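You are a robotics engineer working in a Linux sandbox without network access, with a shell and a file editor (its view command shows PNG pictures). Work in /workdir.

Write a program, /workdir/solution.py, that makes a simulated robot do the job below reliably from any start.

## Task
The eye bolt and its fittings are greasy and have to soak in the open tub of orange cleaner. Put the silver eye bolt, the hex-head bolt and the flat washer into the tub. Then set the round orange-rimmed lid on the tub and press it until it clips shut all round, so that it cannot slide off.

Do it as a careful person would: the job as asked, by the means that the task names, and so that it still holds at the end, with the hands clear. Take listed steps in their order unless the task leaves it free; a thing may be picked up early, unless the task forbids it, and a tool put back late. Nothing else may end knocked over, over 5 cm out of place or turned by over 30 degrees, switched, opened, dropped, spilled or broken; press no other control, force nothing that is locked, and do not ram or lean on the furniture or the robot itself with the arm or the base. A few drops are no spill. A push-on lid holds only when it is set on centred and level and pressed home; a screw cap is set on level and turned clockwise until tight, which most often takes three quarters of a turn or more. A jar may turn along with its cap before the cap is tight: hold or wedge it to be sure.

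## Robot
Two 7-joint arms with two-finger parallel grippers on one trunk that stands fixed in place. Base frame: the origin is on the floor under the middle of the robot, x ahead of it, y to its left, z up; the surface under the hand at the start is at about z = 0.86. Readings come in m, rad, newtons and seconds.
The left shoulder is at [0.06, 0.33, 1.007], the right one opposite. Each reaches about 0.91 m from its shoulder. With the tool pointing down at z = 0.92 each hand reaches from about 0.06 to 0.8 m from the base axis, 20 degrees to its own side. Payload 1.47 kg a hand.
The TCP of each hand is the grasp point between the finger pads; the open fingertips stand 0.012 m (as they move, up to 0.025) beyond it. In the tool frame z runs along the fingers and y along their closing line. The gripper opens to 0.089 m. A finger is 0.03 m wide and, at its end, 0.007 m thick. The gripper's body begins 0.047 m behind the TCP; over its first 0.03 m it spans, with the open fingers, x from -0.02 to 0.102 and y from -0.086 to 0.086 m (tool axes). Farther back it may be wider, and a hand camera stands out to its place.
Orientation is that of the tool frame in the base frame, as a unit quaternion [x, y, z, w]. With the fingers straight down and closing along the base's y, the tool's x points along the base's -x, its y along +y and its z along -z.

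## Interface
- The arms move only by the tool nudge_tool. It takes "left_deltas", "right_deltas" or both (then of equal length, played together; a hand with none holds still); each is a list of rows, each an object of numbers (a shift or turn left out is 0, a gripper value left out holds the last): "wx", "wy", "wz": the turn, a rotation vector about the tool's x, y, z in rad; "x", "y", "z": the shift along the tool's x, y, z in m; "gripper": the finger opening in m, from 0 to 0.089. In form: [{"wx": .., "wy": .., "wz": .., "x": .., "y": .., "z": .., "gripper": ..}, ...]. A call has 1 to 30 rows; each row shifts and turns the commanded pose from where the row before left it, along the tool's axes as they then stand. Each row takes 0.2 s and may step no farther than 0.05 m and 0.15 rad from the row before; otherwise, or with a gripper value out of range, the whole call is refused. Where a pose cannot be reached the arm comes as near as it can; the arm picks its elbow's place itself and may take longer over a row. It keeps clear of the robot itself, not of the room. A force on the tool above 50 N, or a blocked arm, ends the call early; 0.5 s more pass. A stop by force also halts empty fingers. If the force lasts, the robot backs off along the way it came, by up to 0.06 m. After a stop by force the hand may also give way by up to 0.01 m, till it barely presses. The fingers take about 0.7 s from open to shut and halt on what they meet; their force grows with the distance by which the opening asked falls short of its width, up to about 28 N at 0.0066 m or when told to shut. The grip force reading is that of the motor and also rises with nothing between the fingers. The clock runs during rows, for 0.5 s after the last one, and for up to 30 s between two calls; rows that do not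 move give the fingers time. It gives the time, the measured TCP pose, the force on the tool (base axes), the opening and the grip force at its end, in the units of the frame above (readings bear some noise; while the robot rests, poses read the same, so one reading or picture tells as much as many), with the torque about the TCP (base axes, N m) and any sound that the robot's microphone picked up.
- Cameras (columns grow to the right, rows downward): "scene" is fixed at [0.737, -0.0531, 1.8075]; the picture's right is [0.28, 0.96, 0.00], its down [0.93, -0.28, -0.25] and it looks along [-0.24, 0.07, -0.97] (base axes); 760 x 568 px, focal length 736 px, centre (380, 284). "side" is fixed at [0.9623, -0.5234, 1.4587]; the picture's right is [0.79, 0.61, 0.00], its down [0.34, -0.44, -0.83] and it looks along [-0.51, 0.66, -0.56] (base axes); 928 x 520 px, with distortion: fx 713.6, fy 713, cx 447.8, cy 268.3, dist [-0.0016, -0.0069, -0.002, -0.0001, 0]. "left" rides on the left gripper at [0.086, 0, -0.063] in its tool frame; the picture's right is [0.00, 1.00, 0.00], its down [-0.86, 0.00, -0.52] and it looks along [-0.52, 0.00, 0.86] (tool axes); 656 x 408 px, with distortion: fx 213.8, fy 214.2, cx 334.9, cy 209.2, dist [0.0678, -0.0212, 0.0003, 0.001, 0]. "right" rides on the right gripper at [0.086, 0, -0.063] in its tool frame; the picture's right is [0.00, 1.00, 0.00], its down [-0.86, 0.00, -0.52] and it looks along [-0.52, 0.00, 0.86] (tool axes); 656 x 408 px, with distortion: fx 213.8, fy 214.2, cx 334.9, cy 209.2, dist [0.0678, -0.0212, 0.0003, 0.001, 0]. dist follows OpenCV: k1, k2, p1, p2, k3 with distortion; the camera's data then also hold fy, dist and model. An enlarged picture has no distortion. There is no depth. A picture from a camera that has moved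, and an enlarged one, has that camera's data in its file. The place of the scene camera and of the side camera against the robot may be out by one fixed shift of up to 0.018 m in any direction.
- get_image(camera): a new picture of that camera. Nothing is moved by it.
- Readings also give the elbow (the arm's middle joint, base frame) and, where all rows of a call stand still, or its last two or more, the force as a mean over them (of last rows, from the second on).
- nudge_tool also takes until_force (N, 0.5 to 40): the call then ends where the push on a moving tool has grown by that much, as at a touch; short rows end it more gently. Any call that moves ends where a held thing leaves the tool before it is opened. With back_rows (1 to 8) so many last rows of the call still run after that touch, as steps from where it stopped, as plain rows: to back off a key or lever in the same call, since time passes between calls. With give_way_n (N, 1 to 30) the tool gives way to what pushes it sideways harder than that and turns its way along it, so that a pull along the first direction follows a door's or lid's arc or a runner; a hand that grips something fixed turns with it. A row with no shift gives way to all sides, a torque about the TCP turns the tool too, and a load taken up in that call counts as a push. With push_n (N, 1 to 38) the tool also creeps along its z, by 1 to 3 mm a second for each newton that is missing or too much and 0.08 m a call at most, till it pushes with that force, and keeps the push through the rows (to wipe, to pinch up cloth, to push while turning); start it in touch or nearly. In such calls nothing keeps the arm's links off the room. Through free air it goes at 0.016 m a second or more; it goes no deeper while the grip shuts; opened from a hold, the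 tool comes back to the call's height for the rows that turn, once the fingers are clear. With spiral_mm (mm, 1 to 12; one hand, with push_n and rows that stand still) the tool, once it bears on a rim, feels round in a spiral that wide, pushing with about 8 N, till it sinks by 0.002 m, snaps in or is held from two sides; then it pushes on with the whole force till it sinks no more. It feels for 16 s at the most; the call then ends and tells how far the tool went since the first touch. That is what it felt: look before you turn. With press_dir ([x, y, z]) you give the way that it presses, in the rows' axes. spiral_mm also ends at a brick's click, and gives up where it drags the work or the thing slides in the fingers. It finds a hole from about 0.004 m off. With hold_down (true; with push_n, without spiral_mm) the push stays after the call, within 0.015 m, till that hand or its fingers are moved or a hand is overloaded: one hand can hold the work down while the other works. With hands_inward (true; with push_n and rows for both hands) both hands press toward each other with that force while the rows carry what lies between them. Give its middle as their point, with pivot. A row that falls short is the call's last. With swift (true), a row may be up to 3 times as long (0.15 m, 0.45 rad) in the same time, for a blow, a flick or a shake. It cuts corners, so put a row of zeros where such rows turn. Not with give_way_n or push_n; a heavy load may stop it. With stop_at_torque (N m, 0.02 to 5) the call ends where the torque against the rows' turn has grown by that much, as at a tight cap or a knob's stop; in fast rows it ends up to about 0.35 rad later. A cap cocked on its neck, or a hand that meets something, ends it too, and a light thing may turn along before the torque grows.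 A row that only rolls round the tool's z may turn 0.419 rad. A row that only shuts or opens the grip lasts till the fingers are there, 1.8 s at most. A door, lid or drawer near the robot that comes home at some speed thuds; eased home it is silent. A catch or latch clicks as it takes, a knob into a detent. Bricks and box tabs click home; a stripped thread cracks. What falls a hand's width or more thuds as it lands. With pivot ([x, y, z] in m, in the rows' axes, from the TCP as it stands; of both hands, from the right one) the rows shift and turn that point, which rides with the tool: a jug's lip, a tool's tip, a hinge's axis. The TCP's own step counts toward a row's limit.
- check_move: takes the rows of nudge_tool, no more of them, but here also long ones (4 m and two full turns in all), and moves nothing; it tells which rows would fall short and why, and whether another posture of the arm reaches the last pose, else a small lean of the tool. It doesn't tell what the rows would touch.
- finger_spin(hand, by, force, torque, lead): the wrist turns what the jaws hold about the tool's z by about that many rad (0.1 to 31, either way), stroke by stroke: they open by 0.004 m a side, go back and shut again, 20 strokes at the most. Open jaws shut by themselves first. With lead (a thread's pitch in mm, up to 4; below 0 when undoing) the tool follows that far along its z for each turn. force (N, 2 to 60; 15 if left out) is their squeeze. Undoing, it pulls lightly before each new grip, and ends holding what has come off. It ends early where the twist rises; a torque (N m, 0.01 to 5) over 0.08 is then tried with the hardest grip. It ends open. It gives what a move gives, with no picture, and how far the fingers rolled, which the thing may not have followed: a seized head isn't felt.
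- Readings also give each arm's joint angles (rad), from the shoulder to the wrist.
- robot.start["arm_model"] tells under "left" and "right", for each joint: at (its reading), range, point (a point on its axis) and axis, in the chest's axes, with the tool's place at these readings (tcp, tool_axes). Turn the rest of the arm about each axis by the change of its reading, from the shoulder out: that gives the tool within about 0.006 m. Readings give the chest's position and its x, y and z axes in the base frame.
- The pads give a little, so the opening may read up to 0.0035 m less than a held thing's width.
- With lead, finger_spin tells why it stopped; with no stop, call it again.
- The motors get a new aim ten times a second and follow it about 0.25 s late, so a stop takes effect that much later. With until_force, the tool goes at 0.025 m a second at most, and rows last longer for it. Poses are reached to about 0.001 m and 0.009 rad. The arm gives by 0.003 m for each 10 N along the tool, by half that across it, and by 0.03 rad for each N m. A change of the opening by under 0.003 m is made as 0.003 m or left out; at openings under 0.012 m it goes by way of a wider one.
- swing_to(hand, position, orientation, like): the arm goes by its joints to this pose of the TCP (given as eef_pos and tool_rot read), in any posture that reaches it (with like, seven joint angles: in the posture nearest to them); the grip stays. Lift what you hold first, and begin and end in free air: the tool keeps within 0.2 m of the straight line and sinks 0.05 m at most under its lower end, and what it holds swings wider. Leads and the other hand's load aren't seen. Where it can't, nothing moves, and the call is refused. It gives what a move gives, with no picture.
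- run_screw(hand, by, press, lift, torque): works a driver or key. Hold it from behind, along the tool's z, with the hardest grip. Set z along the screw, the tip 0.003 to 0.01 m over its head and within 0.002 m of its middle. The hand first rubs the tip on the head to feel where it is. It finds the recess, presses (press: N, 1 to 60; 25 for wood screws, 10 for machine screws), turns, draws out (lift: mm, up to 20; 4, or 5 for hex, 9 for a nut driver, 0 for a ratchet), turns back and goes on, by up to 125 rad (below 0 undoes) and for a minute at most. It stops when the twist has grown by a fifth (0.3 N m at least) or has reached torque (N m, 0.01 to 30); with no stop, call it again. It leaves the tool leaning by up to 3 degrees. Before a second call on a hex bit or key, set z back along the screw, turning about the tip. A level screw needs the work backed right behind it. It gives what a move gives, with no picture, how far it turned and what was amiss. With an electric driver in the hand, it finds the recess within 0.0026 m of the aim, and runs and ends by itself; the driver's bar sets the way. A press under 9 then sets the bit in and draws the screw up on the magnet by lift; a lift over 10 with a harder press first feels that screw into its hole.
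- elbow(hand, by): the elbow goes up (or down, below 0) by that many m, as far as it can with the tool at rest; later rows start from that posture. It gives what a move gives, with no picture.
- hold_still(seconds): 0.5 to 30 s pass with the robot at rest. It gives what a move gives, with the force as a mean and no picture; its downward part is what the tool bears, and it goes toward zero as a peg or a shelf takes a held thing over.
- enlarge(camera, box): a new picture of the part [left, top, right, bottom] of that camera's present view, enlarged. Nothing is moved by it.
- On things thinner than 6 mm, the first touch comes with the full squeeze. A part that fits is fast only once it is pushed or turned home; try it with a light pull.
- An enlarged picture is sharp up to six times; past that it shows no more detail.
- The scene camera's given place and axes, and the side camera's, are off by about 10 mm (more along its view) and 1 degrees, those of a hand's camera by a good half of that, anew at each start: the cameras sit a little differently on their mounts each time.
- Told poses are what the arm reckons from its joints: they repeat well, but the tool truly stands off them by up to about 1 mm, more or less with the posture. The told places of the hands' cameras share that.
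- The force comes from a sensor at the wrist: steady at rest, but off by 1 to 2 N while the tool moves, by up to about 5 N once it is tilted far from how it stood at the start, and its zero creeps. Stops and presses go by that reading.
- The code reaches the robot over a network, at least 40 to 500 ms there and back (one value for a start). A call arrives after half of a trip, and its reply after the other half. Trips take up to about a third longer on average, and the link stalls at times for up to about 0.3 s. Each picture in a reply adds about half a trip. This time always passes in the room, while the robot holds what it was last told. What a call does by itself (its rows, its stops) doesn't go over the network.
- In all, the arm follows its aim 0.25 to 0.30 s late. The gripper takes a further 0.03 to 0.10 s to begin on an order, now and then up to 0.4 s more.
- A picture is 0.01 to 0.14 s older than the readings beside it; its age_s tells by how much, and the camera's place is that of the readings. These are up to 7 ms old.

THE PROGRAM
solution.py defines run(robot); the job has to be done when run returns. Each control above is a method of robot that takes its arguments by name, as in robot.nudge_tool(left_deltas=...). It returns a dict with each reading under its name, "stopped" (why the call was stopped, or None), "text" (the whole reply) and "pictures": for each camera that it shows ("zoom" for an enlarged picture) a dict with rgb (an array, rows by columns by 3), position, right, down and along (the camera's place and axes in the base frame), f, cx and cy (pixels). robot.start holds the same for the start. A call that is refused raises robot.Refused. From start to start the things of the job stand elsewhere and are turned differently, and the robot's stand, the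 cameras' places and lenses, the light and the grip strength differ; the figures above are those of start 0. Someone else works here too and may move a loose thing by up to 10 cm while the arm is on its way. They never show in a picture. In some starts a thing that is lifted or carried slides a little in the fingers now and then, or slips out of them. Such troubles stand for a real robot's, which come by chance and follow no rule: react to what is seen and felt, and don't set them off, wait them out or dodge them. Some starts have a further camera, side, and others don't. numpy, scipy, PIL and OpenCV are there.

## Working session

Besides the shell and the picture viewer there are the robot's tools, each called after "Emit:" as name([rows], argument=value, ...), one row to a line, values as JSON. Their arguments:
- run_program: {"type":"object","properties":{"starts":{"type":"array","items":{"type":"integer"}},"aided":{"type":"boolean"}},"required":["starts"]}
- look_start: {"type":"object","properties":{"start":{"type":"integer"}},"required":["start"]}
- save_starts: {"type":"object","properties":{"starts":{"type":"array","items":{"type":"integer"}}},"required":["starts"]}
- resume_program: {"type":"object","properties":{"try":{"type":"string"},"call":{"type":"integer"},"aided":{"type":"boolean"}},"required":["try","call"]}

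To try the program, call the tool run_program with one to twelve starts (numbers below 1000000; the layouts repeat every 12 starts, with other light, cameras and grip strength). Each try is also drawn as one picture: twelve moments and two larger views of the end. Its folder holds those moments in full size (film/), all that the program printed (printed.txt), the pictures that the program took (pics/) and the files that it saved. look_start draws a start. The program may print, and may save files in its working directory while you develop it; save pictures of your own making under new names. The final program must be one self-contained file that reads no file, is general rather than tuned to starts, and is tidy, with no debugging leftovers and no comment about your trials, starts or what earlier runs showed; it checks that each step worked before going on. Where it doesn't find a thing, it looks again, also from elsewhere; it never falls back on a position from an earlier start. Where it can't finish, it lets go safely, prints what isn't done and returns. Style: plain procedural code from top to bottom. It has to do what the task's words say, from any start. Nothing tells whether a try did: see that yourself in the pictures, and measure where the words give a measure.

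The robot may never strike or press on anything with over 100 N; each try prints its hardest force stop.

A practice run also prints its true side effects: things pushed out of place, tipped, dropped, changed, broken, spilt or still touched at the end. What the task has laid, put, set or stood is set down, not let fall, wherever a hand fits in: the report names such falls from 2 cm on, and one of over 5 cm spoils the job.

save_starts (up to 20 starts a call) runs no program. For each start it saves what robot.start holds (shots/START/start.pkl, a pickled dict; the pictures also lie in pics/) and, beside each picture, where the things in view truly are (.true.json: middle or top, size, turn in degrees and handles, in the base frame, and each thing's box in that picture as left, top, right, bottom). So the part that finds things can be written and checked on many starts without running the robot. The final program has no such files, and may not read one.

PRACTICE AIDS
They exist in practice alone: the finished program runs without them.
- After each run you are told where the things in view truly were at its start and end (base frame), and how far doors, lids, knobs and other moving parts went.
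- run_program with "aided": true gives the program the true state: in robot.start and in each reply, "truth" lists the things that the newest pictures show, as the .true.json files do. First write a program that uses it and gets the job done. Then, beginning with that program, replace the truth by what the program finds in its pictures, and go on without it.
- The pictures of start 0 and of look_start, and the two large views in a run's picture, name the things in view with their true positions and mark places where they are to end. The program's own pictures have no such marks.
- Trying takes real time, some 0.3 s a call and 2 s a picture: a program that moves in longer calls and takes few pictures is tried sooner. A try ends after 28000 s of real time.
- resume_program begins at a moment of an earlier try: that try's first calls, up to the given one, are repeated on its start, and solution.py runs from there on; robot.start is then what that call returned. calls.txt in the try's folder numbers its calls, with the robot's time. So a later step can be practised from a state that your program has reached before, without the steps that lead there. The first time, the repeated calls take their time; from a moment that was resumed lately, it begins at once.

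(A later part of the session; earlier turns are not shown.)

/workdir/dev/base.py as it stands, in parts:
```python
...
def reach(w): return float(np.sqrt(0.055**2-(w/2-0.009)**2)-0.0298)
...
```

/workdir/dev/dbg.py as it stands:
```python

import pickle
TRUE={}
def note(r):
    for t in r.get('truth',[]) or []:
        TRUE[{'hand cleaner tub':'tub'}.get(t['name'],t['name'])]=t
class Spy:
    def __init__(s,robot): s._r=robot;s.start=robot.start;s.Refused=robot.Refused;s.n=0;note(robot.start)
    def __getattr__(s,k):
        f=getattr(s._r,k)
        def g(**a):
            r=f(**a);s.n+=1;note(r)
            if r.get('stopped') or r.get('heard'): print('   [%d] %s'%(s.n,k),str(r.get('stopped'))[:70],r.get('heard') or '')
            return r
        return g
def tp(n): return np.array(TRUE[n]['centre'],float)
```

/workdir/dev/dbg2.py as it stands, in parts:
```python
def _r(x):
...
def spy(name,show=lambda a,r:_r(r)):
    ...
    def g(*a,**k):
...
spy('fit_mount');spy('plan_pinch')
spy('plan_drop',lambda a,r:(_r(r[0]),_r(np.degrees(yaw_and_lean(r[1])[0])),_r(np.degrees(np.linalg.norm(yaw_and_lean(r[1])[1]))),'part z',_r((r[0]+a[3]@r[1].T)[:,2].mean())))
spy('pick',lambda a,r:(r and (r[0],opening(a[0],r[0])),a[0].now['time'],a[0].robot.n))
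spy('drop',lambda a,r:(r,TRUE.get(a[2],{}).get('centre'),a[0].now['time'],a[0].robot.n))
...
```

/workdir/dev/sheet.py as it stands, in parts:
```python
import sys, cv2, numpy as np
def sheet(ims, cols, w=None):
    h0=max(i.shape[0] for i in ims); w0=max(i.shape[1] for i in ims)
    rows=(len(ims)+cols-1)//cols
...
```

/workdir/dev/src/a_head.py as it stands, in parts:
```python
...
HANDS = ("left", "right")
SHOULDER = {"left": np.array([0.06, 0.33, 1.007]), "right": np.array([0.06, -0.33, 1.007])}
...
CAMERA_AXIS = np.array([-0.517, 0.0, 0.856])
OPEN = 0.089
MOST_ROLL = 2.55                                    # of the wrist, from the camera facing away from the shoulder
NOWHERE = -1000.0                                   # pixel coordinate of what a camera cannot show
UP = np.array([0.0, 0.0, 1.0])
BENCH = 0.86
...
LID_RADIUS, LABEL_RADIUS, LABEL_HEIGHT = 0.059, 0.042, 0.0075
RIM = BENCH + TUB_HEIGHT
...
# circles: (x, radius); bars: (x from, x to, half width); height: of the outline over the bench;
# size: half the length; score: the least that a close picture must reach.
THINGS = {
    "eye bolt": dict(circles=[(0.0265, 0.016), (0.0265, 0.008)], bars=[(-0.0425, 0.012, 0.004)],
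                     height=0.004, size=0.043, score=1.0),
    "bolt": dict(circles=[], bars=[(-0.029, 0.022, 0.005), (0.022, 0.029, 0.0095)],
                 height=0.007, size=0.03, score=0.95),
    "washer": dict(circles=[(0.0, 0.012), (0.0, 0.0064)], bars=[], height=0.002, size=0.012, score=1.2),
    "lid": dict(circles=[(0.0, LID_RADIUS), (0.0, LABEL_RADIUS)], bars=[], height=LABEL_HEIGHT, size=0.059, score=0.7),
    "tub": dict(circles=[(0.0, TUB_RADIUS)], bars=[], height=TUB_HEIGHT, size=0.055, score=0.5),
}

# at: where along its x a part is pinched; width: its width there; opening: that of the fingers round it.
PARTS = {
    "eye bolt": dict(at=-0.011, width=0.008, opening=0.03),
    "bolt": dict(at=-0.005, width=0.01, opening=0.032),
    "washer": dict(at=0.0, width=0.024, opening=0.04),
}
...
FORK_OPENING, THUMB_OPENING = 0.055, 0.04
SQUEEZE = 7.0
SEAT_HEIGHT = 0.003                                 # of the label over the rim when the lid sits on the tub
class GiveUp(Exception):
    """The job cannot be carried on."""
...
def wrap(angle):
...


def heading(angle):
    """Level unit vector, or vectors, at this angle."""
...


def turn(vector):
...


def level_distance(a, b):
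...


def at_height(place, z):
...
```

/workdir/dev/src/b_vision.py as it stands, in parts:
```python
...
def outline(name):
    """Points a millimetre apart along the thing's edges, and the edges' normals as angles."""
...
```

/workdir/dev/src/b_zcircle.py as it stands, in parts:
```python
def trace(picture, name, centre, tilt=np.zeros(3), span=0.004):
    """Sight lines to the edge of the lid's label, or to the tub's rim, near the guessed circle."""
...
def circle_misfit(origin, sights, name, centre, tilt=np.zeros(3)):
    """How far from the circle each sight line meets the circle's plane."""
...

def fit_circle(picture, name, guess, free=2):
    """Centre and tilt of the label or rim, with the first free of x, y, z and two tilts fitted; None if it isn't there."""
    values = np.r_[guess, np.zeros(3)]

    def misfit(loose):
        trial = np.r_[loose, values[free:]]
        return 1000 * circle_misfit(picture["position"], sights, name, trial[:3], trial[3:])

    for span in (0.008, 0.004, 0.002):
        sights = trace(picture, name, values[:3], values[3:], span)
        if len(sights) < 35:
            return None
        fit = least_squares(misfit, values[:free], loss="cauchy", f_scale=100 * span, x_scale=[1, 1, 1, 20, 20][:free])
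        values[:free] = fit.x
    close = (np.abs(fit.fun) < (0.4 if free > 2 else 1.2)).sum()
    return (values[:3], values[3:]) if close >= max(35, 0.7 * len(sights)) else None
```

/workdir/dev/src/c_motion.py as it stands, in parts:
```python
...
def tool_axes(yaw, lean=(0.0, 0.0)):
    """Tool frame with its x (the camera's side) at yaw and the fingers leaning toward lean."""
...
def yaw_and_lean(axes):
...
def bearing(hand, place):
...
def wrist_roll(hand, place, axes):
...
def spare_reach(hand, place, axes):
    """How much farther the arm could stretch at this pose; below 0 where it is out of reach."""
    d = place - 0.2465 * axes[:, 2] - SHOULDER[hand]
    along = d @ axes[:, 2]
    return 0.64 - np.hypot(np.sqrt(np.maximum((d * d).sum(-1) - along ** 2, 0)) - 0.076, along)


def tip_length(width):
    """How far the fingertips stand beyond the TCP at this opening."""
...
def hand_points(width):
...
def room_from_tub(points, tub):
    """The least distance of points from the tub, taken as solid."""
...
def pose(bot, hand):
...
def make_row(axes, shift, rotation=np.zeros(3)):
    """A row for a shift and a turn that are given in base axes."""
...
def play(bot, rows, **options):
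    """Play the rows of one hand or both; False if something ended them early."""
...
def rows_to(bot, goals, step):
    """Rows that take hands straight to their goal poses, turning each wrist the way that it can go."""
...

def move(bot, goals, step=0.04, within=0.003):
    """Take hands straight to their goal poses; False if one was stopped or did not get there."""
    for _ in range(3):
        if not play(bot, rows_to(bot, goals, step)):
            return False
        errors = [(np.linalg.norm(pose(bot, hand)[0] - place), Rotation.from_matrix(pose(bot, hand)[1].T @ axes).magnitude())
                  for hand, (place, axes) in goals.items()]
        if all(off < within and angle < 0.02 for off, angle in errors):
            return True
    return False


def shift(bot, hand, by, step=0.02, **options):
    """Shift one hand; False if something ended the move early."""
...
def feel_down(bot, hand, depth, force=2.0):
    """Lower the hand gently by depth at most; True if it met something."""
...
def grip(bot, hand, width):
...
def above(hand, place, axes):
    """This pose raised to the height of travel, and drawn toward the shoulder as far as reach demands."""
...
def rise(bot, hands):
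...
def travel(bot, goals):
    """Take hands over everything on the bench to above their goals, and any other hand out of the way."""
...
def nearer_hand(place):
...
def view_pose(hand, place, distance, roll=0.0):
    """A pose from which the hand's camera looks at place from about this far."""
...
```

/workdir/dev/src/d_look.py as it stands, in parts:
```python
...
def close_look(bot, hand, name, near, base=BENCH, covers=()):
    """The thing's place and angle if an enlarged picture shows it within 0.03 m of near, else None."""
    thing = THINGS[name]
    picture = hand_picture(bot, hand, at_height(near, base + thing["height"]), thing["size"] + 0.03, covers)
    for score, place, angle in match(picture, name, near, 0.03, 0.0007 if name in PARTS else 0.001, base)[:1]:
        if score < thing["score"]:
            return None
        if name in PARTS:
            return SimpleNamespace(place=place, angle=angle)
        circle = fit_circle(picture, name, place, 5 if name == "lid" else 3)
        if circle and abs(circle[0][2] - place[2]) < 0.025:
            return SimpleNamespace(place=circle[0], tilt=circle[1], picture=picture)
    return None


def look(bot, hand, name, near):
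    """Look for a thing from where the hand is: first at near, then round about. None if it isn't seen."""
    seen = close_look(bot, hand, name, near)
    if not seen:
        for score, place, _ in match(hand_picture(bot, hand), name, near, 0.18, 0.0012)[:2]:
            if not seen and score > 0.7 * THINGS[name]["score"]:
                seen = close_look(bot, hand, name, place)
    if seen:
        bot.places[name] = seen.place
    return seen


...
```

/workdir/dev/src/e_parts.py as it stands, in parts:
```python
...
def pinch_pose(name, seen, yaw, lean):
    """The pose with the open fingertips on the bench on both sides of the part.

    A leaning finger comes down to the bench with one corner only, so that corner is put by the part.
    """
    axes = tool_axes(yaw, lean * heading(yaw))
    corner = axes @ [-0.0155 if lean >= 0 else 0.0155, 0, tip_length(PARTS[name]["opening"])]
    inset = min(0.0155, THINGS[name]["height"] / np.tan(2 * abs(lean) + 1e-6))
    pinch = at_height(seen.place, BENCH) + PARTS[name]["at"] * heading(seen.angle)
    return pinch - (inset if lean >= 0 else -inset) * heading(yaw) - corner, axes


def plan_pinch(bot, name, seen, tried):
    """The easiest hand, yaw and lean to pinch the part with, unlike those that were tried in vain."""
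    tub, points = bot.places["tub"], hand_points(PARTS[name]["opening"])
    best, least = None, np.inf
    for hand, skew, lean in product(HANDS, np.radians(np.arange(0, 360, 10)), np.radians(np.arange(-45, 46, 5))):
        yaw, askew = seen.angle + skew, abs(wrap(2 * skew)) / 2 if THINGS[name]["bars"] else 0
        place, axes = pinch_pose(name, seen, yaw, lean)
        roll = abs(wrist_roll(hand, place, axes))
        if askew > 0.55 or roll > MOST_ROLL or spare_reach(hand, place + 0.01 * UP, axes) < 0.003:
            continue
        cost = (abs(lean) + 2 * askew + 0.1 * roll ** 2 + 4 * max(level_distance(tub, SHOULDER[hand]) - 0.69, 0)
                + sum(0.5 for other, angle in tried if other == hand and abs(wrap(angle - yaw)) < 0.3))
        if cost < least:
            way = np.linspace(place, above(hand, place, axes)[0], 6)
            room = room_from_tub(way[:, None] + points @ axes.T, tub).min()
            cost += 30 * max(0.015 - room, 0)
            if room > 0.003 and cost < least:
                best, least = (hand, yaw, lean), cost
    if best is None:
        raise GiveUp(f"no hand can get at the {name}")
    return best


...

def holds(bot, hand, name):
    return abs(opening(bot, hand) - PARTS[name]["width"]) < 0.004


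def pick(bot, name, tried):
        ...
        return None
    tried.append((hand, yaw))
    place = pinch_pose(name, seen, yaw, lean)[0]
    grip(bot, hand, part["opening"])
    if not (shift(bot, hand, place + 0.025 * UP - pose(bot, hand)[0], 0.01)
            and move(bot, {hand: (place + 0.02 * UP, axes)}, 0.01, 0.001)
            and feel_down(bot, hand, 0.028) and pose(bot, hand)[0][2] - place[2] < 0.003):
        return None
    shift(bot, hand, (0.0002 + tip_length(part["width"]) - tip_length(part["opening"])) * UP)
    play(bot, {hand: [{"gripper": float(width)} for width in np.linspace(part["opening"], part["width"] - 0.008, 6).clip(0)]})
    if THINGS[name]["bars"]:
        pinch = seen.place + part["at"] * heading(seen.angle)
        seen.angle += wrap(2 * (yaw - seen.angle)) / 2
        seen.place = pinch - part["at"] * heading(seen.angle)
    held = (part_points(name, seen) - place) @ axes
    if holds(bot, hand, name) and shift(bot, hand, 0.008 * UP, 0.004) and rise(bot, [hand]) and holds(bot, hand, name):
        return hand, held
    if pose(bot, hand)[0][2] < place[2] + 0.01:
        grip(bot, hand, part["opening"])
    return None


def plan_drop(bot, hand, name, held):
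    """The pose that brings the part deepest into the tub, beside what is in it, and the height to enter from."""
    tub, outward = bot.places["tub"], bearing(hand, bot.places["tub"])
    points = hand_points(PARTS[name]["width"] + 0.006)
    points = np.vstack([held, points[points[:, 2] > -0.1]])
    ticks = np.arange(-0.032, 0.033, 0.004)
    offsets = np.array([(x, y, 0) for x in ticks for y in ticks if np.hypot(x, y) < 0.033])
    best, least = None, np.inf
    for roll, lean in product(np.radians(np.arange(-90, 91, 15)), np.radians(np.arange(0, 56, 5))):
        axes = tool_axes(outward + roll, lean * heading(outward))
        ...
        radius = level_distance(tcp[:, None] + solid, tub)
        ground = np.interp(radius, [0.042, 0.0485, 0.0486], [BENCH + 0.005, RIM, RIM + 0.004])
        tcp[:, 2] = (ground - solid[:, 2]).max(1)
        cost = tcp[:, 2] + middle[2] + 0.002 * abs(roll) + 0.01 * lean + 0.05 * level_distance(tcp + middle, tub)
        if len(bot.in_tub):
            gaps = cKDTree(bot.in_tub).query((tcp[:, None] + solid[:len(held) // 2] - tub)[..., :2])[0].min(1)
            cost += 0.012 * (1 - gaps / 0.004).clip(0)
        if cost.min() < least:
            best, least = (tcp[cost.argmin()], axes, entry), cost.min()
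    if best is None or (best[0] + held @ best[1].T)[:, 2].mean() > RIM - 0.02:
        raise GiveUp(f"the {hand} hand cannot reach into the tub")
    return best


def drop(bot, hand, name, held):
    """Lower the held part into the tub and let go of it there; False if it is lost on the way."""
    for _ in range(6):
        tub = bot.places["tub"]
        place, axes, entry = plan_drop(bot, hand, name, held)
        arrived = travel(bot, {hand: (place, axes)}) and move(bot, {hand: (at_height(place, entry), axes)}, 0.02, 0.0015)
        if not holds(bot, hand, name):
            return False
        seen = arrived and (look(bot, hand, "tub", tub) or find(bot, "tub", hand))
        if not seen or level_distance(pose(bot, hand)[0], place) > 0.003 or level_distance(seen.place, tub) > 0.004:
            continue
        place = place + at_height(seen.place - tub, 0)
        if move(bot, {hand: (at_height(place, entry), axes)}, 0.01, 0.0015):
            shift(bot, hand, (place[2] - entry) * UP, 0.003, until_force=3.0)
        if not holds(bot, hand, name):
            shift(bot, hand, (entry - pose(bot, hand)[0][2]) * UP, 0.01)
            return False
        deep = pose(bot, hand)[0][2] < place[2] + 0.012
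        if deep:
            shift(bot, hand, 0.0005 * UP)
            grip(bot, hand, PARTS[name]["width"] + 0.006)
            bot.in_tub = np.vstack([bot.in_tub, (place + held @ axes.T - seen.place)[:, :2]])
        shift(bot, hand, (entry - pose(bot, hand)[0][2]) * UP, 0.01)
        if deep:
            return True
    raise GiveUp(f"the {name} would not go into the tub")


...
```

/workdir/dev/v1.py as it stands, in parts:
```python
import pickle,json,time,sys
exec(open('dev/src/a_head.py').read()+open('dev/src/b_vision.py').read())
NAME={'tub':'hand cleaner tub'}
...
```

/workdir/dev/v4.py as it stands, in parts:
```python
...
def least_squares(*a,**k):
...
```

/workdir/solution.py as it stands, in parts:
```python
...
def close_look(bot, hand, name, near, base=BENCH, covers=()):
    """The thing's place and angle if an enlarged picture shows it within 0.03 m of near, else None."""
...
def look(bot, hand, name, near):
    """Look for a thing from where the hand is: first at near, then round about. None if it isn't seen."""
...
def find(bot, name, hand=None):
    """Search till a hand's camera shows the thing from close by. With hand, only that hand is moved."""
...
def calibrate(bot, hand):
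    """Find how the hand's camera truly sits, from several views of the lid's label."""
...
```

```bash
cd /workdir; python - <<'E'
s=open('dev/src/b_zcircle.py').read()
a=s.index('def fit_circle')
s=s[:a]+'''def fit_circle(picture, name, guess):
    """Centre and tilt of the label, or of the rim (taken as level), near guess; None if it isn't there."""
    values = np.r_[guess, np.zeros(3)]

    def misfit(loose):
        trial = np.r_[loose, values[len(loose):]]
        return 1000 * circle_misfit(picture["position"], sights, name, trial[:3], trial[3:])

    for span, free in ((0.006, 3), (0.004, 3), (0.003, 5), (0.002, 5)) if name == "lid" else ((0.006, 3), (0.003, 3), (0.002, 3)):
        sights = trace(picture, name, values[:3], values[3:], span)
        if len(sights) < 40:
            return None
        fit = least_squares(misfit, values[:free], loss="cauchy", f_scale=100 * span, x_scale=[1, 1, 1, 20, 20][:free])
        values[:free] = fit.x
    return (values[:3], values[3:]) if (np.abs(fit.fun) < 0.4).sum() >= max(40, 0.7 * len(sights)) else None

'''
open('dev/src/b_zcircle.py','w').write(s)
s=open('dev/src/d_look.py').read()
s=s.replace('fit_circle(picture, name, place, 5 if name == "lid" else 3)','fit_circle(picture, name, place)')
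s=s.replace('''        if score < thing["score"]:
            return None
        if name in PARTS:
            return SimpleNamespace(place=place, angle=angle)
''','''        if name in PARTS:
            return SimpleNamespace(place=place, angle=angle) if score > thing["close"] else None
''')
s=s.replace('score > 0.7 * THINGS[name]["score"]','score > THINGS[name]["far"]')
open('dev/src/d_look.py','w').write(s)
s=open('dev/src/a_head.py').read()
s=s.replace('score=1.0)','far=0.8, close=0.95)').replace('score=0.95)','far=0.75, close=0.85)').replace('score=1.2)','far=0.8, close=1.1)').replace('score=0.7)','far=0.6)').replace('score=0.5)','far=0.5)')
s=s.replace('score: the least that a close picture must reach.','far, close: the least match that is worth a close look, and that counts in one.')
open('dev/src/a_head.py','w').write(s)

s=open('dev/src/e_parts.py').read()
s=s.replace('''    inset = min(0.0155, THINGS[name]["height"] / np.tan(2 * abs(lean) + 1e-6))
''','''    inset = min(0.0155, 0.0005 + PARTS[name]["gap"] / np.tan(abs(lean) + 1e-6))
''')
a=s.index('def plan_pinch');b=s.index('def holds')
s=s[:a]+'''def held_points(name, seen, yaw, lean):
    """Points on the part in the tool frame, once the shutting fingers have turned it into line with them."""
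    place, axes = pinch_pose(name, seen, yaw, lean)
    x, y, _ = outline(name)
    angle = seen.angle + wrap(2 * (yaw - seen.angle)) / 2
    edge = np.stack([x - PARTS[name]["at"], y, 0 * x], -1)[::3] @ turn(angle * UP).T
    pinch = seen.place + PARTS[name]["at"] * heading(seen.angle)
    return (np.vstack([edge + at_height(pinch, z) for z in (BENCH, BENCH + 2 * THINGS[name]["height"])]) - place) @ axes


def plan_pinch(bot, name, seen, tried):
    """The hand, yaw and lean that suit both the pinch and the way into the tub, unlike those tried in vain."""
    points, ways = hand_points(PARTS[name]["opening"]), {}
    for hand, skew, lean in product(HANDS, np.radians(np.arange(0, 360, 10)), np.radians(np.arange(-45, 46, 5))):
        yaw, askew = seen.angle + skew, abs(wrap(2 * skew)) / 2 if THINGS[name]["bars"] else 0
        place, axes = pinch_pose(name, seen, yaw, lean)
        roll = abs(wrist_roll(hand, place, axes))
        if askew > 0.55 or roll > MOST_ROLL or spare_reach(hand, place + 0.01 * UP, axes) < 0.003:
            continue
        cost = abs(lean) + 2 * askew + 0.05 * roll ** 2
        cost += sum(0.5 for other, angle in tried if other == hand and abs(wrap(angle - yaw)) < 0.3)
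        kind = (hand, np.cos(skew) > 0, int(lean / 0.17)) if THINGS[name]["bars"] else hand
        least = ways.get(kind, [np.inf])[0]
        if cost < least:
            way = np.linspace(place, above(hand, place, axes)[0], 6)
            room = room_from_tub(way[:, None] + points @ axes.T, bot.places["tub"]).min()
            cost += 30 * max(0.015 - room, 0)
            if room > 0.003 and cost < least:
                ways[kind] = cost, hand, yaw, lean
    best, least = None, np.inf
    for cost, hand, yaw, lean in sorted(ways.values()):
        way_in = cost < least and plan_drop(bot, hand, name, held_points(name, seen, yaw, lean))
        if way_in and cost + 60 * max(way_in.height - RIM + 0.048, 0) < least:
            best, least = (hand, yaw, lean), cost + 60 * max(way_in.height - RIM + 0.048, 0)
    if best is None:
        raise GiveUp(f"no hand can take the {name} to the tub")
    return best


'''+s[b:]
a=s.index('    shift(bot, hand, (0.0002');b=s.index('    if pose(bot, hand)[0][2] < place[2] + 0.01')
s=s[:a]+'''    play(bot, {hand: [{"gripper": float(width)} for width in np.linspace(part["opening"], part["width"] - 0.008, 6).clip(0)]})
    if holds(bot, hand, name) and shift(bot, hand, 0.008 * UP, 0.004) and rise(bot, [hand]) and holds(bot, hand, name):
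        return hand, held_points(name, seen, yaw, lean)
'''+s[b:]
s=s.replace('''            best, least = (tcp[cost.argmin()], axes, entry), cost.min()
    if best is None or (best[0] + held @ best[1].T)[:, 2].mean() > RIM - 0.02:
        raise GiveUp(f"the {hand} hand cannot reach into the tub")
    return best
''','''            place, least = tcp[cost.argmin()], cost.min()
            best = SimpleNamespace(place=place, axes=axes, entry=entry, height=place[2] + middle[2])
    return best if best and best.height < RIM - 0.02 else None
''')
s=s.replace('''"""The pose that brings the part deepest into the tub, beside what is in it, and the height to enter from."""''','''"""The pose that brings the part deepest into the tub, beside what is in it; None if there is none.

    entry is the TCP's height with all just clear of the rim, height that of the part when it is let go.
    """''')
s=s.replace('''        tub = bot.places["tub"]
        place, axes, entry = plan_drop(bot, hand, name, held)
''','''        tub, way_in = bot.places["tub"], plan_drop(bot, hand, name, held)
        if not way_in:
            raise GiveUp(f"the {hand} hand cannot reach into the tub")
        place, axes, entry = way_in.place, way_in.axes, way_in.entry
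''')
open('dev/src/e_parts.py','w').write(s)
s=open('dev/src/a_head.py').read()
s=s.replace('opening=0.03)','opening=0.03, gap=0.0015)').replace('opening=0.032)','opening=0.032, gap=0.0025)').replace('opening=0.04),','opening=0.04, gap=0.0004),')
s=s.replace('opening: that of the fingers round it.','opening: that of the fingers round it;\n# gap: how far over the bench the edge of a leaning finger may be there.')
open('dev/src/a_head.py','w').write(s)
s=open('dev/dbg2.py').read()
a=s.index("spy('plan_drop'");b=s.index("spy('pick'")
s=s[:a]+"import sys\nspy('plan_drop',lambda a,r:None if sys._getframe(2).f_code.co_name!='drop' else r and (_r(r.place),_r(np.degrees(yaw_and_lean(r.axes)[0])),_r(np.degrees(np.linalg.norm(yaw_and_lean(r.axes)[1]))),'part z',_r(r.height)))\n"+s[b:]
open('dev/dbg2.py','w').write(s)
E
cat > dev/src/f_lid.py <<'E'

# ---------------------------------------------------------------- the lid

def fork_pose(lean, camera_outward):
    """The fork on the +x side of a lid at the origin, with both fingers against its skirt."""
    axes = tool_axes(0.0 if camera_outward else np.pi, (-lean, 0))
    corners = np.array([[x, 0, tip_length(FORK_OPENING)] for x in (-0.0155, 0.0155)]) @ axes.T
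    return np.array([np.sqrt(LID_RADIUS ** 2 - FORK_OPENING ** 2 / 4), 0, 0]) - corners.min(0), axes


def thumb_pose(toward, lean, camera_side):
    """The thumb on the -x side of a lid at the origin, leaning so that only its lower fingertip meets the skirt."""
    axes = tool_axes(toward + camera_side * np.pi / 2, lean * heading(toward))
    lower, x = -np.sign(axes[2, 1]), 0.0155 * np.clip(axes[0, 0] / 0.25, -1, 1)
    front, heel = (axes @ [x, lower * (THUMB_OPENING / 2 + y), tip_length(THUMB_OPENING)] for y in (0, 0.0065))
    return np.array([-LID_RADIUS - front[0], -front[1], -heel[2]]), axes


def lid_grips():
    """Ways to hold the lid in which the hands keep clear of each other, as (cost, fork pose, thumb pose)."""
    fork_points, thumb_points = hand_points(FORK_OPENING), hand_points(THUMB_OPENING)
    grips = []
    for fork_lean, camera_outward in product(np.radians([0, 4, 8]), (True, False)):
        fork = fork_pose(fork_lean, camera_outward)
        tree = cKDTree(fork[0] + fork_points @ fork[1].T)
        for toward, lean, side in product(np.radians(np.arange(-90, 91, 15)), np.radians([22, 30, 38, 45]), (1, -1)):
            thumb = thumb_pose(toward, lean, side)
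            if tree.query(thumb[0] + thumb_points @ thumb[1].T, distance_upper_bound=0.025)[0].min() > 0.025:
                grips.append((4 * fork_lean + 0.15 * toward ** 2 + abs(lean - 0.5), fork, thumb))
    return grips


def around(centre, angle, local, gap=0.0):
    """A hand's pose by the lid at centre, from its pose by a lid at the origin: turned by angle, drawn back by gap."""
    rotation = turn(angle * UP)
    return centre + rotation @ (local[0] + [np.sign(local[0][0]) * gap, 0, 0]), rotation @ local[1]


def grip_costs(hands, centre, angles, gap):
    """What each angle of this grip round centre costs in reach, wrist roll and crossing of the arms."""
    rotations, cost, wrists = turn(angles[:, None] * UP), np.zeros(len(angles)), {}
    for hand, (place, axes) in hands.items():
        spare = np.inf
        for drawn in (0.0, gap):
            at = centre + rotations @ (place + [np.sign(place[0]) * drawn, 0, 0])
            spare = np.minimum(spare, spare_reach(hand, at, rotations @ axes))
        roll = np.abs(wrap(yaw_and_lean(axes)[0] + angles - bearing(hand, at)))
        cost += np.where((spare < 0) | (roll > MOST_ROLL), np.inf, 20 * (0.025 - spare).clip(0) + 0.6 * (roll - 1.9).clip(0))
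        wrists[hand] = at - 0.2465 * (rotations @ axes)[..., 2]
    left, right = (np.linspace(SHOULDER[hand], wrists[hand], 8)[:-1] for hand in HANDS)
    apart = level_distance(left[:, None], right[None]).min((0, 1))
    return cost + np.where(apart < 0.17, np.inf, 3 * (0.28 - apart).clip(0))


def plan_carry(lid, tub, tried):
    """Which hand is the fork, both hands' poses by the lid, and the grip's angle at the lid and at the tub."""
    angles = np.radians(np.arange(0, 360, 6))
    swing = np.abs(wrap(angles[:, None] - angles))
    plans = []
    for (cost, fork, thumb), (fork_hand, thumb_hand) in product(lid_grips(), (HANDS, HANDS[::-1])):
        hands = {fork_hand: fork, thumb_hand: thumb}
        at_lid = grip_costs(hands, at_height(lid, BENCH + 0.03), angles, 0.012)
        at_lid += sum(1.0 * (np.abs(wrap(angles - angle)) < 0.3) for other, angle in tried if other == fork_hand)
        at_tub = grip_costs(hands, at_height(tub, RIM + 0.012), angles, 0.01)
        total = cost + at_lid[:, None] + at_tub + np.where(swing < 1.3, 0.3 * swing, np.inf)
        plans += [(row.min(), fork_hand, hands, start, angles[row.argmin()])
                  for start, row in zip(angles, total) if np.isfinite(row.min())]
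    for _, fork_hand, hands, start, end in sorted(plans, key=lambda plan: plan[0]):
        widths = {hand: FORK_OPENING if hand == fork_hand else THUMB_OPENING for hand in HANDS}
        poses = {hand: around(at_height(lid, BENCH), start, hands[hand], 0.012) for hand in HANDS}
        if all(room_from_tub(place + hand_points(widths[hand]) @ axes.T, tub) > 0.008 for hand, (place, axes) in poses.items()):
            return SimpleNamespace(fork=fork_hand, hands=hands, widths=widths, start=start, end=end)
    return None

E
python - <<'E'
s=open('dev/src/c_motion.py').read()
s=s.replace('''    d = place - 0.2465 * axes[:, 2] - SHOULDER[hand]
    along = d @ axes[:, 2]
''','''    d = place - 0.2465 * axes[..., 2] - SHOULDER[hand]
    along = (d * axes[..., 2]).sum(-1)
''')
open('dev/src/c_motion.py','w').write(s)
E
cat > dev/p1.py <<'E'
import pickle,json,time,sys,glob
exec(''.join(open(f).read() for f in sorted(glob.glob('dev/src/[a-f]_*.py'))))
G=lid_grips();print(len(G),sum(g[1][1][0,0]<0 for g in G));lid_grips=lambda:G
def show(lid,tub):
    t=time.time();p=plan_carry(np.r_[lid,0],np.r_[tub,0],[])
    if not p: print(lid,tub,None);return
    th=[h for h in HANDS if h!=p.fork][0]
    yf,lf=yaw_and_lean(p.hands[p.fork][1]);yt,lt=yaw_and_lean(p.hands[th][1])
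    P={h:around(at_height(tub,RIM+0.012),p.end,p.hands[h]) for h in HANDS}
    print(np.round(lid,2),np.round(tub,2),'fork',p.fork,'cam %.0f lean %.0f'%(np.degrees(yf),np.degrees(np.linalg.norm(lf))),'thumb dir %.0f lean %.0f cam %.0f'%(np.degrees(np.arctan2(lt[1],lt[0])),np.degrees(np.linalg.norm(lt)),np.degrees(yt)),'ang %.0f %.0f'%(np.degrees(p.start),np.degrees(p.end)),'spare',[round(spare_reach(h,*P[h])*1e3) for h in HANDS],'roll',[round(wrist_roll(h,*P[h]),1) for h in HANDS],'%.1fs'%(time.time()-t))
L=[((0.622,-0.184),(0.764,-0.056)),((0.587,-0.29),(0.728,-0.162)),((0.587,-0.22),(0.728,-0.092)),((0.47,0.21),(0.48,0.4)),((0.52,0.21),(0.53,0.4)),((0.52,0.26),(0.53,0.45))]
for l,t in L: show(l,t)
for l,t in (L[0],L[1],L[5]):
    for a in range(0,360,60): show(l,np.array(t)+0.07*heading(np.radians(a))[:2])
E
python dev/p1.py | sed 's/np.float64//g'
```

```text
196 0
[ 0.62 -0.18] [ 0.76 -0.06] fork right cam 0 lean 8 thumb dir 75 lean 45 cam 165 ang 258 240 spare [37, 2] roll [(1.2), (-2.4)] 0.8s
[ 0.59 -0.29] [ 0.73 -0.16] fork right cam 0 lean 0 thumb dir 60 lean 38 cam 150 ang 258 258 spare [23, 13] roll [(1.4), (-1.9)] 0.8s
[ 0.59 -0.22] [ 0.73 -0.09] fork right cam 0 lean 0 thumb dir 60 lean 38 cam 150 ang 258 246 spare [27, 11] roll [(1.1), (-2.3)] 0.7s
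[0.47 0.21] [0.48 0.4 ] fork left cam 0 lean 0 thumb dir 15 lean 38 cam -75 ang 60 60 spare [186, 51] roll [(0.8), (-1.3)] 0.5s
[0.52 0.21] [0.53 0.4 ] fork left cam 0 lean 0 thumb dir 0 lean 38 cam 90 ang 60 60 spare [143, 26] roll [(0.8), (1.6)] 0.5s
[0.52 0.26] [0.53 0.45] fork left cam 0 lean 0 thumb dir 0 lean 45 cam 90 ang 60 60 spare [130, 10] roll [(0.7), (1.6)] 0.5s
(0.622, -0.184) [ 0.834 -0.056] None
(0.622, -0.184) [0.799      0.00462178] None
[ 0.62 -0.18] [0.73 0.  ] fork right cam 0 lean 8 thumb dir 75 lean 30 cam 165 ang 264 240 spare [33, 15] roll [(1.1), (-2.5)] 0.5s
[ 0.62 -0.18] [ 0.69 -0.06] fork right cam 0 lean 0 thumb dir 45 lean 30 cam 135 ang 288 258 spare [49, 21] roll [(1.0), (-2.1)] 0.5s
[ 0.62 -0.18] [ 0.73 -0.12] fork right cam 0 lean 0 thumb dir 45 lean 38 cam 135 ang 276 258 spare [25, 5] roll [(1.1), (-2.0)] 0.5s
(0.622, -0.184) [ 0.799      -0.11662178] None
(0.587, -0.29) [ 0.798 -0.162] None
[ 0.59 -0.29] [ 0.76 -0.1 ] fork right cam 0 lean 8 thumb dir 75 lean 45 cam 165 ang 246 246 spare [34, 4] roll [(1.3), (-2.2)] 0.5s
[ 0.59 -0.29] [ 0.69 -0.1 ] fork right cam 0 lean 0 thumb dir 45 lean 30 cam 135 ang 282 264 spare [46, 28] roll [(1.2), (-1.9)] 0.5s
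[ 0.59 -0.29] [ 0.66 -0.16] fork right cam 0 lean 0 thumb dir 30 lean 30 cam -60 ang 288 288 spare [72, 45] roll [(-1.7), (-1.4)] 0.5s
[ 0.59 -0.29] [ 0.69 -0.22] fork right cam 0 lean 0 thumb dir 30 lean 38 cam 120 ang 276 276 spare [26, 32] roll [(1.3), (-1.5)] 0.5s
(0.587, -0.29) [ 0.763      -0.22262178] None
(0.52, 0.26) [0.6  0.45] None
(0.52, 0.26) [0.565      0.51062178] None
(0.52, 0.26) [0.495      0.51062178] None
[0.52 0.26] [0.46 0.45] fork left cam 0 lean 0 thumb dir 0 lean 45 cam -90 ang 72 72 spare [197, 40] roll [(0.8), (-1.4)] 0.5s
[0.52 0.26] [0.5  0.39] fork left cam 0 lean 0 thumb dir 45 lean 38 cam -45 ang 24 42 spare [164, 42] roll [(0.5), (-1.1)] 1.1s
[0.52 0.26] [0.57 0.39] fork left cam 0 lean 0 thumb dir 45 lean 45 cam 135 ang 354 30 spare [97, 32] roll [(0.4), (1.9)] 2.3s
```

```bash
cd /workdir; python - <<'E'
s=open('dev/src/f_lid.py').read()
s=s.replace('''    for fork_lean, camera_outward in product(np.radians([0, 4, 8]), (True, False)):
        fork = fork_pose(fork_lean, camera_outward)''','''    for fork_lean in np.radians([0, 4, 8]):
        fork = fork_pose(fork_lean)''')
s=s.replace('def fork_pose(lean, camera_outward):','def fork_pose(lean):').replace('tool_axes(0.0 if camera_outward else np.pi, (-lean, 0))','tool_axes(0.0, (-lean, 0))')
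s=s.replace('with both fingers against its skirt."""','with both fingers against its skirt and the camera outward."""')
s=s.replace('''            return SimpleNamespace(fork=fork_hand, hands=hands, widths=widths, start=start, end=end)''','''            return SimpleNamespace(fork=fork_hand, thumb=HANDS[fork_hand == "left"], hands=hands, widths=widths, start=start, end=end)''')
s+='''
def squeeze_force(bot):
    line = pose(bot, "left")[0] - pose(bot, "right")[0]
    return np.subtract(bot.now["left_contact_force"], bot.now["right_contact_force"]) @ line / np.linalg.norm(line) / 2


def carry(bot, hold, by, rotation=np.zeros(3), step=0.01, **options):
    """Shift the lid and turn it about its middle, with both hands as one; False if the move was ended early.

    It goes in short legs, and each leg makes up for what the hands have drifted apart.
    hold.axes are the tools' axes as commanded: the squeeze bends the measured ones away from them.
    """
    legs = int(max(np.linalg.norm(by) / 0.045, np.linalg.norm(rotation) / 0.12)) + 1
    count = int(max(np.linalg.norm(by) / step, np.linalg.norm(rotation) / 0.03) / legs) + 2
    for _ in range(legs):
        hold.centre = hold.centre + by / legs
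        rows = {hand: [] for hand in HANDS}
        for hand in HANDS:
            hold.arms[hand] = turn(rotation / legs) @ hold.arms[hand]
            way = hold.centre + hold.arms[hand] - pose(bot, hand)[0]
            for _ in range(count):
                rows[hand].append(make_row(hold.axes[hand], way / count, rotation / legs / count))
                hold.axes[hand] = turn(rotation / legs / count) @ hold.axes[hand]
        went = play(bot, rows, **(options or dict(hands_inward=True, push_n=SQUEEZE)))
        reached = np.mean([pose(bot, hand)[0] - hold.arms[hand] for hand in HANDS], 0)
        if not went or np.linalg.norm(reached - hold.centre) > 0.004:
            hold.centre = reached
            return False
    return True


def see_held_lid(bot, hold):
    """The lid as the thumb's camera shows it between the hands; None if it isn't there."""
    seen = close_look(bot, hold.thumb, "lid", hold.centre, hold.centre[2])
    held = seen and np.linalg.norm(seen.place - LABEL_HEIGHT * UP - hold.centre) < 0.007 and np.linalg.norm(seen.tilt) < 0.15
    return seen if held else None


def let_go_of_lid(bot):
    line = at_height(pose(bot, "left")[0] - pose(bot, "right")[0], 0)
    line *= 0.01 / np.linalg.norm(line)
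    play(bot, {hand: [make_row(pose(bot, hand)[1], side * line / 5)] * 5 for hand, side in zip(HANDS, (1, -1))})
    rise(bot, HANDS)


def take_lid(bot, lid, plan):
    """Squeeze the lid between both hands and lift it off the bench. Gives the hold, or None."""
    def poses(gap, heights):
        return {hand: around(at_height(lid, BENCH + height), plan.start, plan.hands[hand], gap)
                for hand, height in zip(HANDS, np.broadcast_to(heights, 2))}

    travel(bot, {})
    for hand in HANDS:
        grip(bot, hand, plan.widths[hand])
    if not (travel(bot, poses(0.012, 0)) and move(bot, poses(0.012, 0.03), 0.01, until_force=GUARD)):
        return None
    seen = look(bot, plan.thumb, "lid", lid)
    if not seen or level_distance(seen.place, lid) > 0.008:
        return None
    lid = seen.place
    if not move(bot, poses(0.008, 0.014), 0.005, 0.0015, until_force=GUARD):
        return None
    if not all(feel_down(bot, hand, 0.022) for hand in HANDS):
        return None
    heights = np.array([pose(bot, hand)[0][2] - poses(0, 0)[hand][0][2] for hand in HANDS])
    if heights.max() > 0.003 or not move(bot, poses(0.001, heights + 0.001), 0.003):
        return None
    axes = {hand: pose(bot, hand)[1] for hand in HANDS}
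    play(bot, {hand: [{"x": 0.0}] * 8 for hand in HANDS}, hands_inward=True, push_n=SQUEEZE)
    arms = {hand: pose(bot, hand)[0] - poses(0, 0)[hand][0] for hand in HANDS}
    centre = at_height(lid + np.mean(list(arms.values()), 0), BENCH)
    hold = SimpleNamespace(thumb=plan.thumb, fork=plan.fork, axes=axes, centre=centre,
                           arms={hand: pose(bot, hand)[0] - centre for hand in HANDS})
    if carry(bot, hold, 0.012 * UP, step=0.003) and see_held_lid(bot, hold):
        return hold
    set_down(bot, hold, BENCH)
    let_go_of_lid(bot)
    return None


def set_down(bot, hold, height):
    """Lower the lid till it bears on something, at the most a little below this height."""
    carry(bot, hold, (height - 0.004 - hold.centre[2]) * UP, step=0.001, until_force=2.5)


def seated(lid, tub):
    """Whether the lid, as seen, sits level on the tub with its skirt over the rim."""
    return bool(lid) and lid.place[2] - tub[2] < SEAT_HEIGHT + 0.002 and np.linalg.norm(lid.tilt) < 0.04


def seat_lid(bot, hold, plan):
    """Carry the lid to the tub and set it on centred and level; False if that fails."""
    home, tub = hold.centre, bot.places["tub"]
    away = at_height(home - tub, 0) / level_distance(home, tub)
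    rotation = wrap(plan.end - plan.start) * UP
    for _ in range(3):
        if not (carry(bot, hold, (RIM + 0.012 - hold.centre[2]) * UP)
                and carry(bot, hold, at_height(tub + 0.1 * away - hold.centre, 0), rotation)):
            break
        rotation = np.zeros(3)
        disc = hold.centre + np.vstack([(LID_RADIUS + 0.002) * heading(np.arange(36) * np.pi / 18) + z * UP for z in (0, 0.01)])
        lid = see_held_lid(bot, hold)
        seen = lid and (close_look(bot, hold.thumb, "tub", tub, covers=[disc]) or close_look(bot, hold.fork, "tub", tub, covers=[disc]))
        if not seen:
            break
        tub = seen.place
        carry(bot, hold, tub + (0.011 + LABEL_HEIGHT) * UP - lid.place, -lid.tilt)
        lid = see_held_lid(bot, hold)
        if not lid:
            break
        carry(bot, hold, tub + (0.004 + LABEL_HEIGHT) * UP - lid.place, -lid.tilt, 0.003)
        set_down(bot, hold, hold.centre[2] - 0.004 - LABEL_HEIGHT + SEAT_HEIGHT)
        if seated(see_held_lid(bot, hold), tub):
            let_go_of_lid(bot)
            return True
    return False

'''
open('dev/src/f_lid.py','w').write(s)
s=open('dev/src/c_motion.py').read()
s=s.replace('def move(bot, goals, step=0.04, within=0.003):','def move(bot, goals, step=0.04, within=0.003, **options):').replace('play(bot, rows_to(bot, goals, step))','play(bot, rows_to(bot, goals, step), **options)')
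open('dev/src/c_motion.py','w').write(s)
s=open('dev/src/a_head.py').read()
s=s.replace('OPEN = 0.089\n','OPEN = 0.089\nGUARD = 4.0                                         # N at which a move near the things is ended\n')
open('dev/src/a_head.py','w').write(s)
E
cat > dev/dbg3.py <<'E'
def _tl():
    t=TRUE.get('lid');return t and (t['centre'],t['tilt'])
def _tt():
    t=TRUE.get('tub');return t and t['centre']
spy('carry',lambda a,r:(r,_r(a[1].centre),'F %.1f'%squeeze_force(a[0]),[a[0].now[h+'_contact_force'][2] for h in HANDS],_tl(),a[0].robot.n))
spy('plan_carry',lambda a,r:r and (r.fork,_r(np.degrees([r.start,r.end])),[_r(np.degrees(yaw_and_lean(r.hands[h][1])[1]).round()) for h in HANDS]))
spy('seat_lid',lambda a,r:(r,_tl(),_tt(),a[0].now['time'],a[0].robot.n))
spy('seated',lambda a,r:(r,a[0] and _r(1e3*(a[0].place-a[1]))))
E
cat > dev/t_lid.py <<'E'
def run(robot):
    robot=Spy(robot)
    bot=SimpleNamespace(robot=robot,now=robot.start,mount={},places={},in_tub=np.zeros((0,2)))
    bot.first={h:(robot.start['pictures'][h],pose(bot,h)) for h in HANDS}
    find(bot,'tub');find(bot,'lid')
    for h in HANDS: calibrate(bot,h)
    print(bot.mount)
    tub=find(bot,'tub').place;lid=find(bot,'lid').place
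    plan=plan_carry(lid,tub,[])
    hold=take_lid(bot,lid,plan)
    if hold and seat_lid(bot,hold,plan):
        h=nearer_hand(tub)
        travel(bot,{h:view_pose(h,tub,0.2)})
        seated(close_look(bot,h,'lid',tub,RIM-0.0045),tub)
    print('calls',robot.n)
E
cat dev/src/[a-f]_*.py dev/dbg.py dev/dbg2.py dev/dbg3.py dev/t_lid.py > solution.py; python -c "
import solution"
```

```text
(no output)
```

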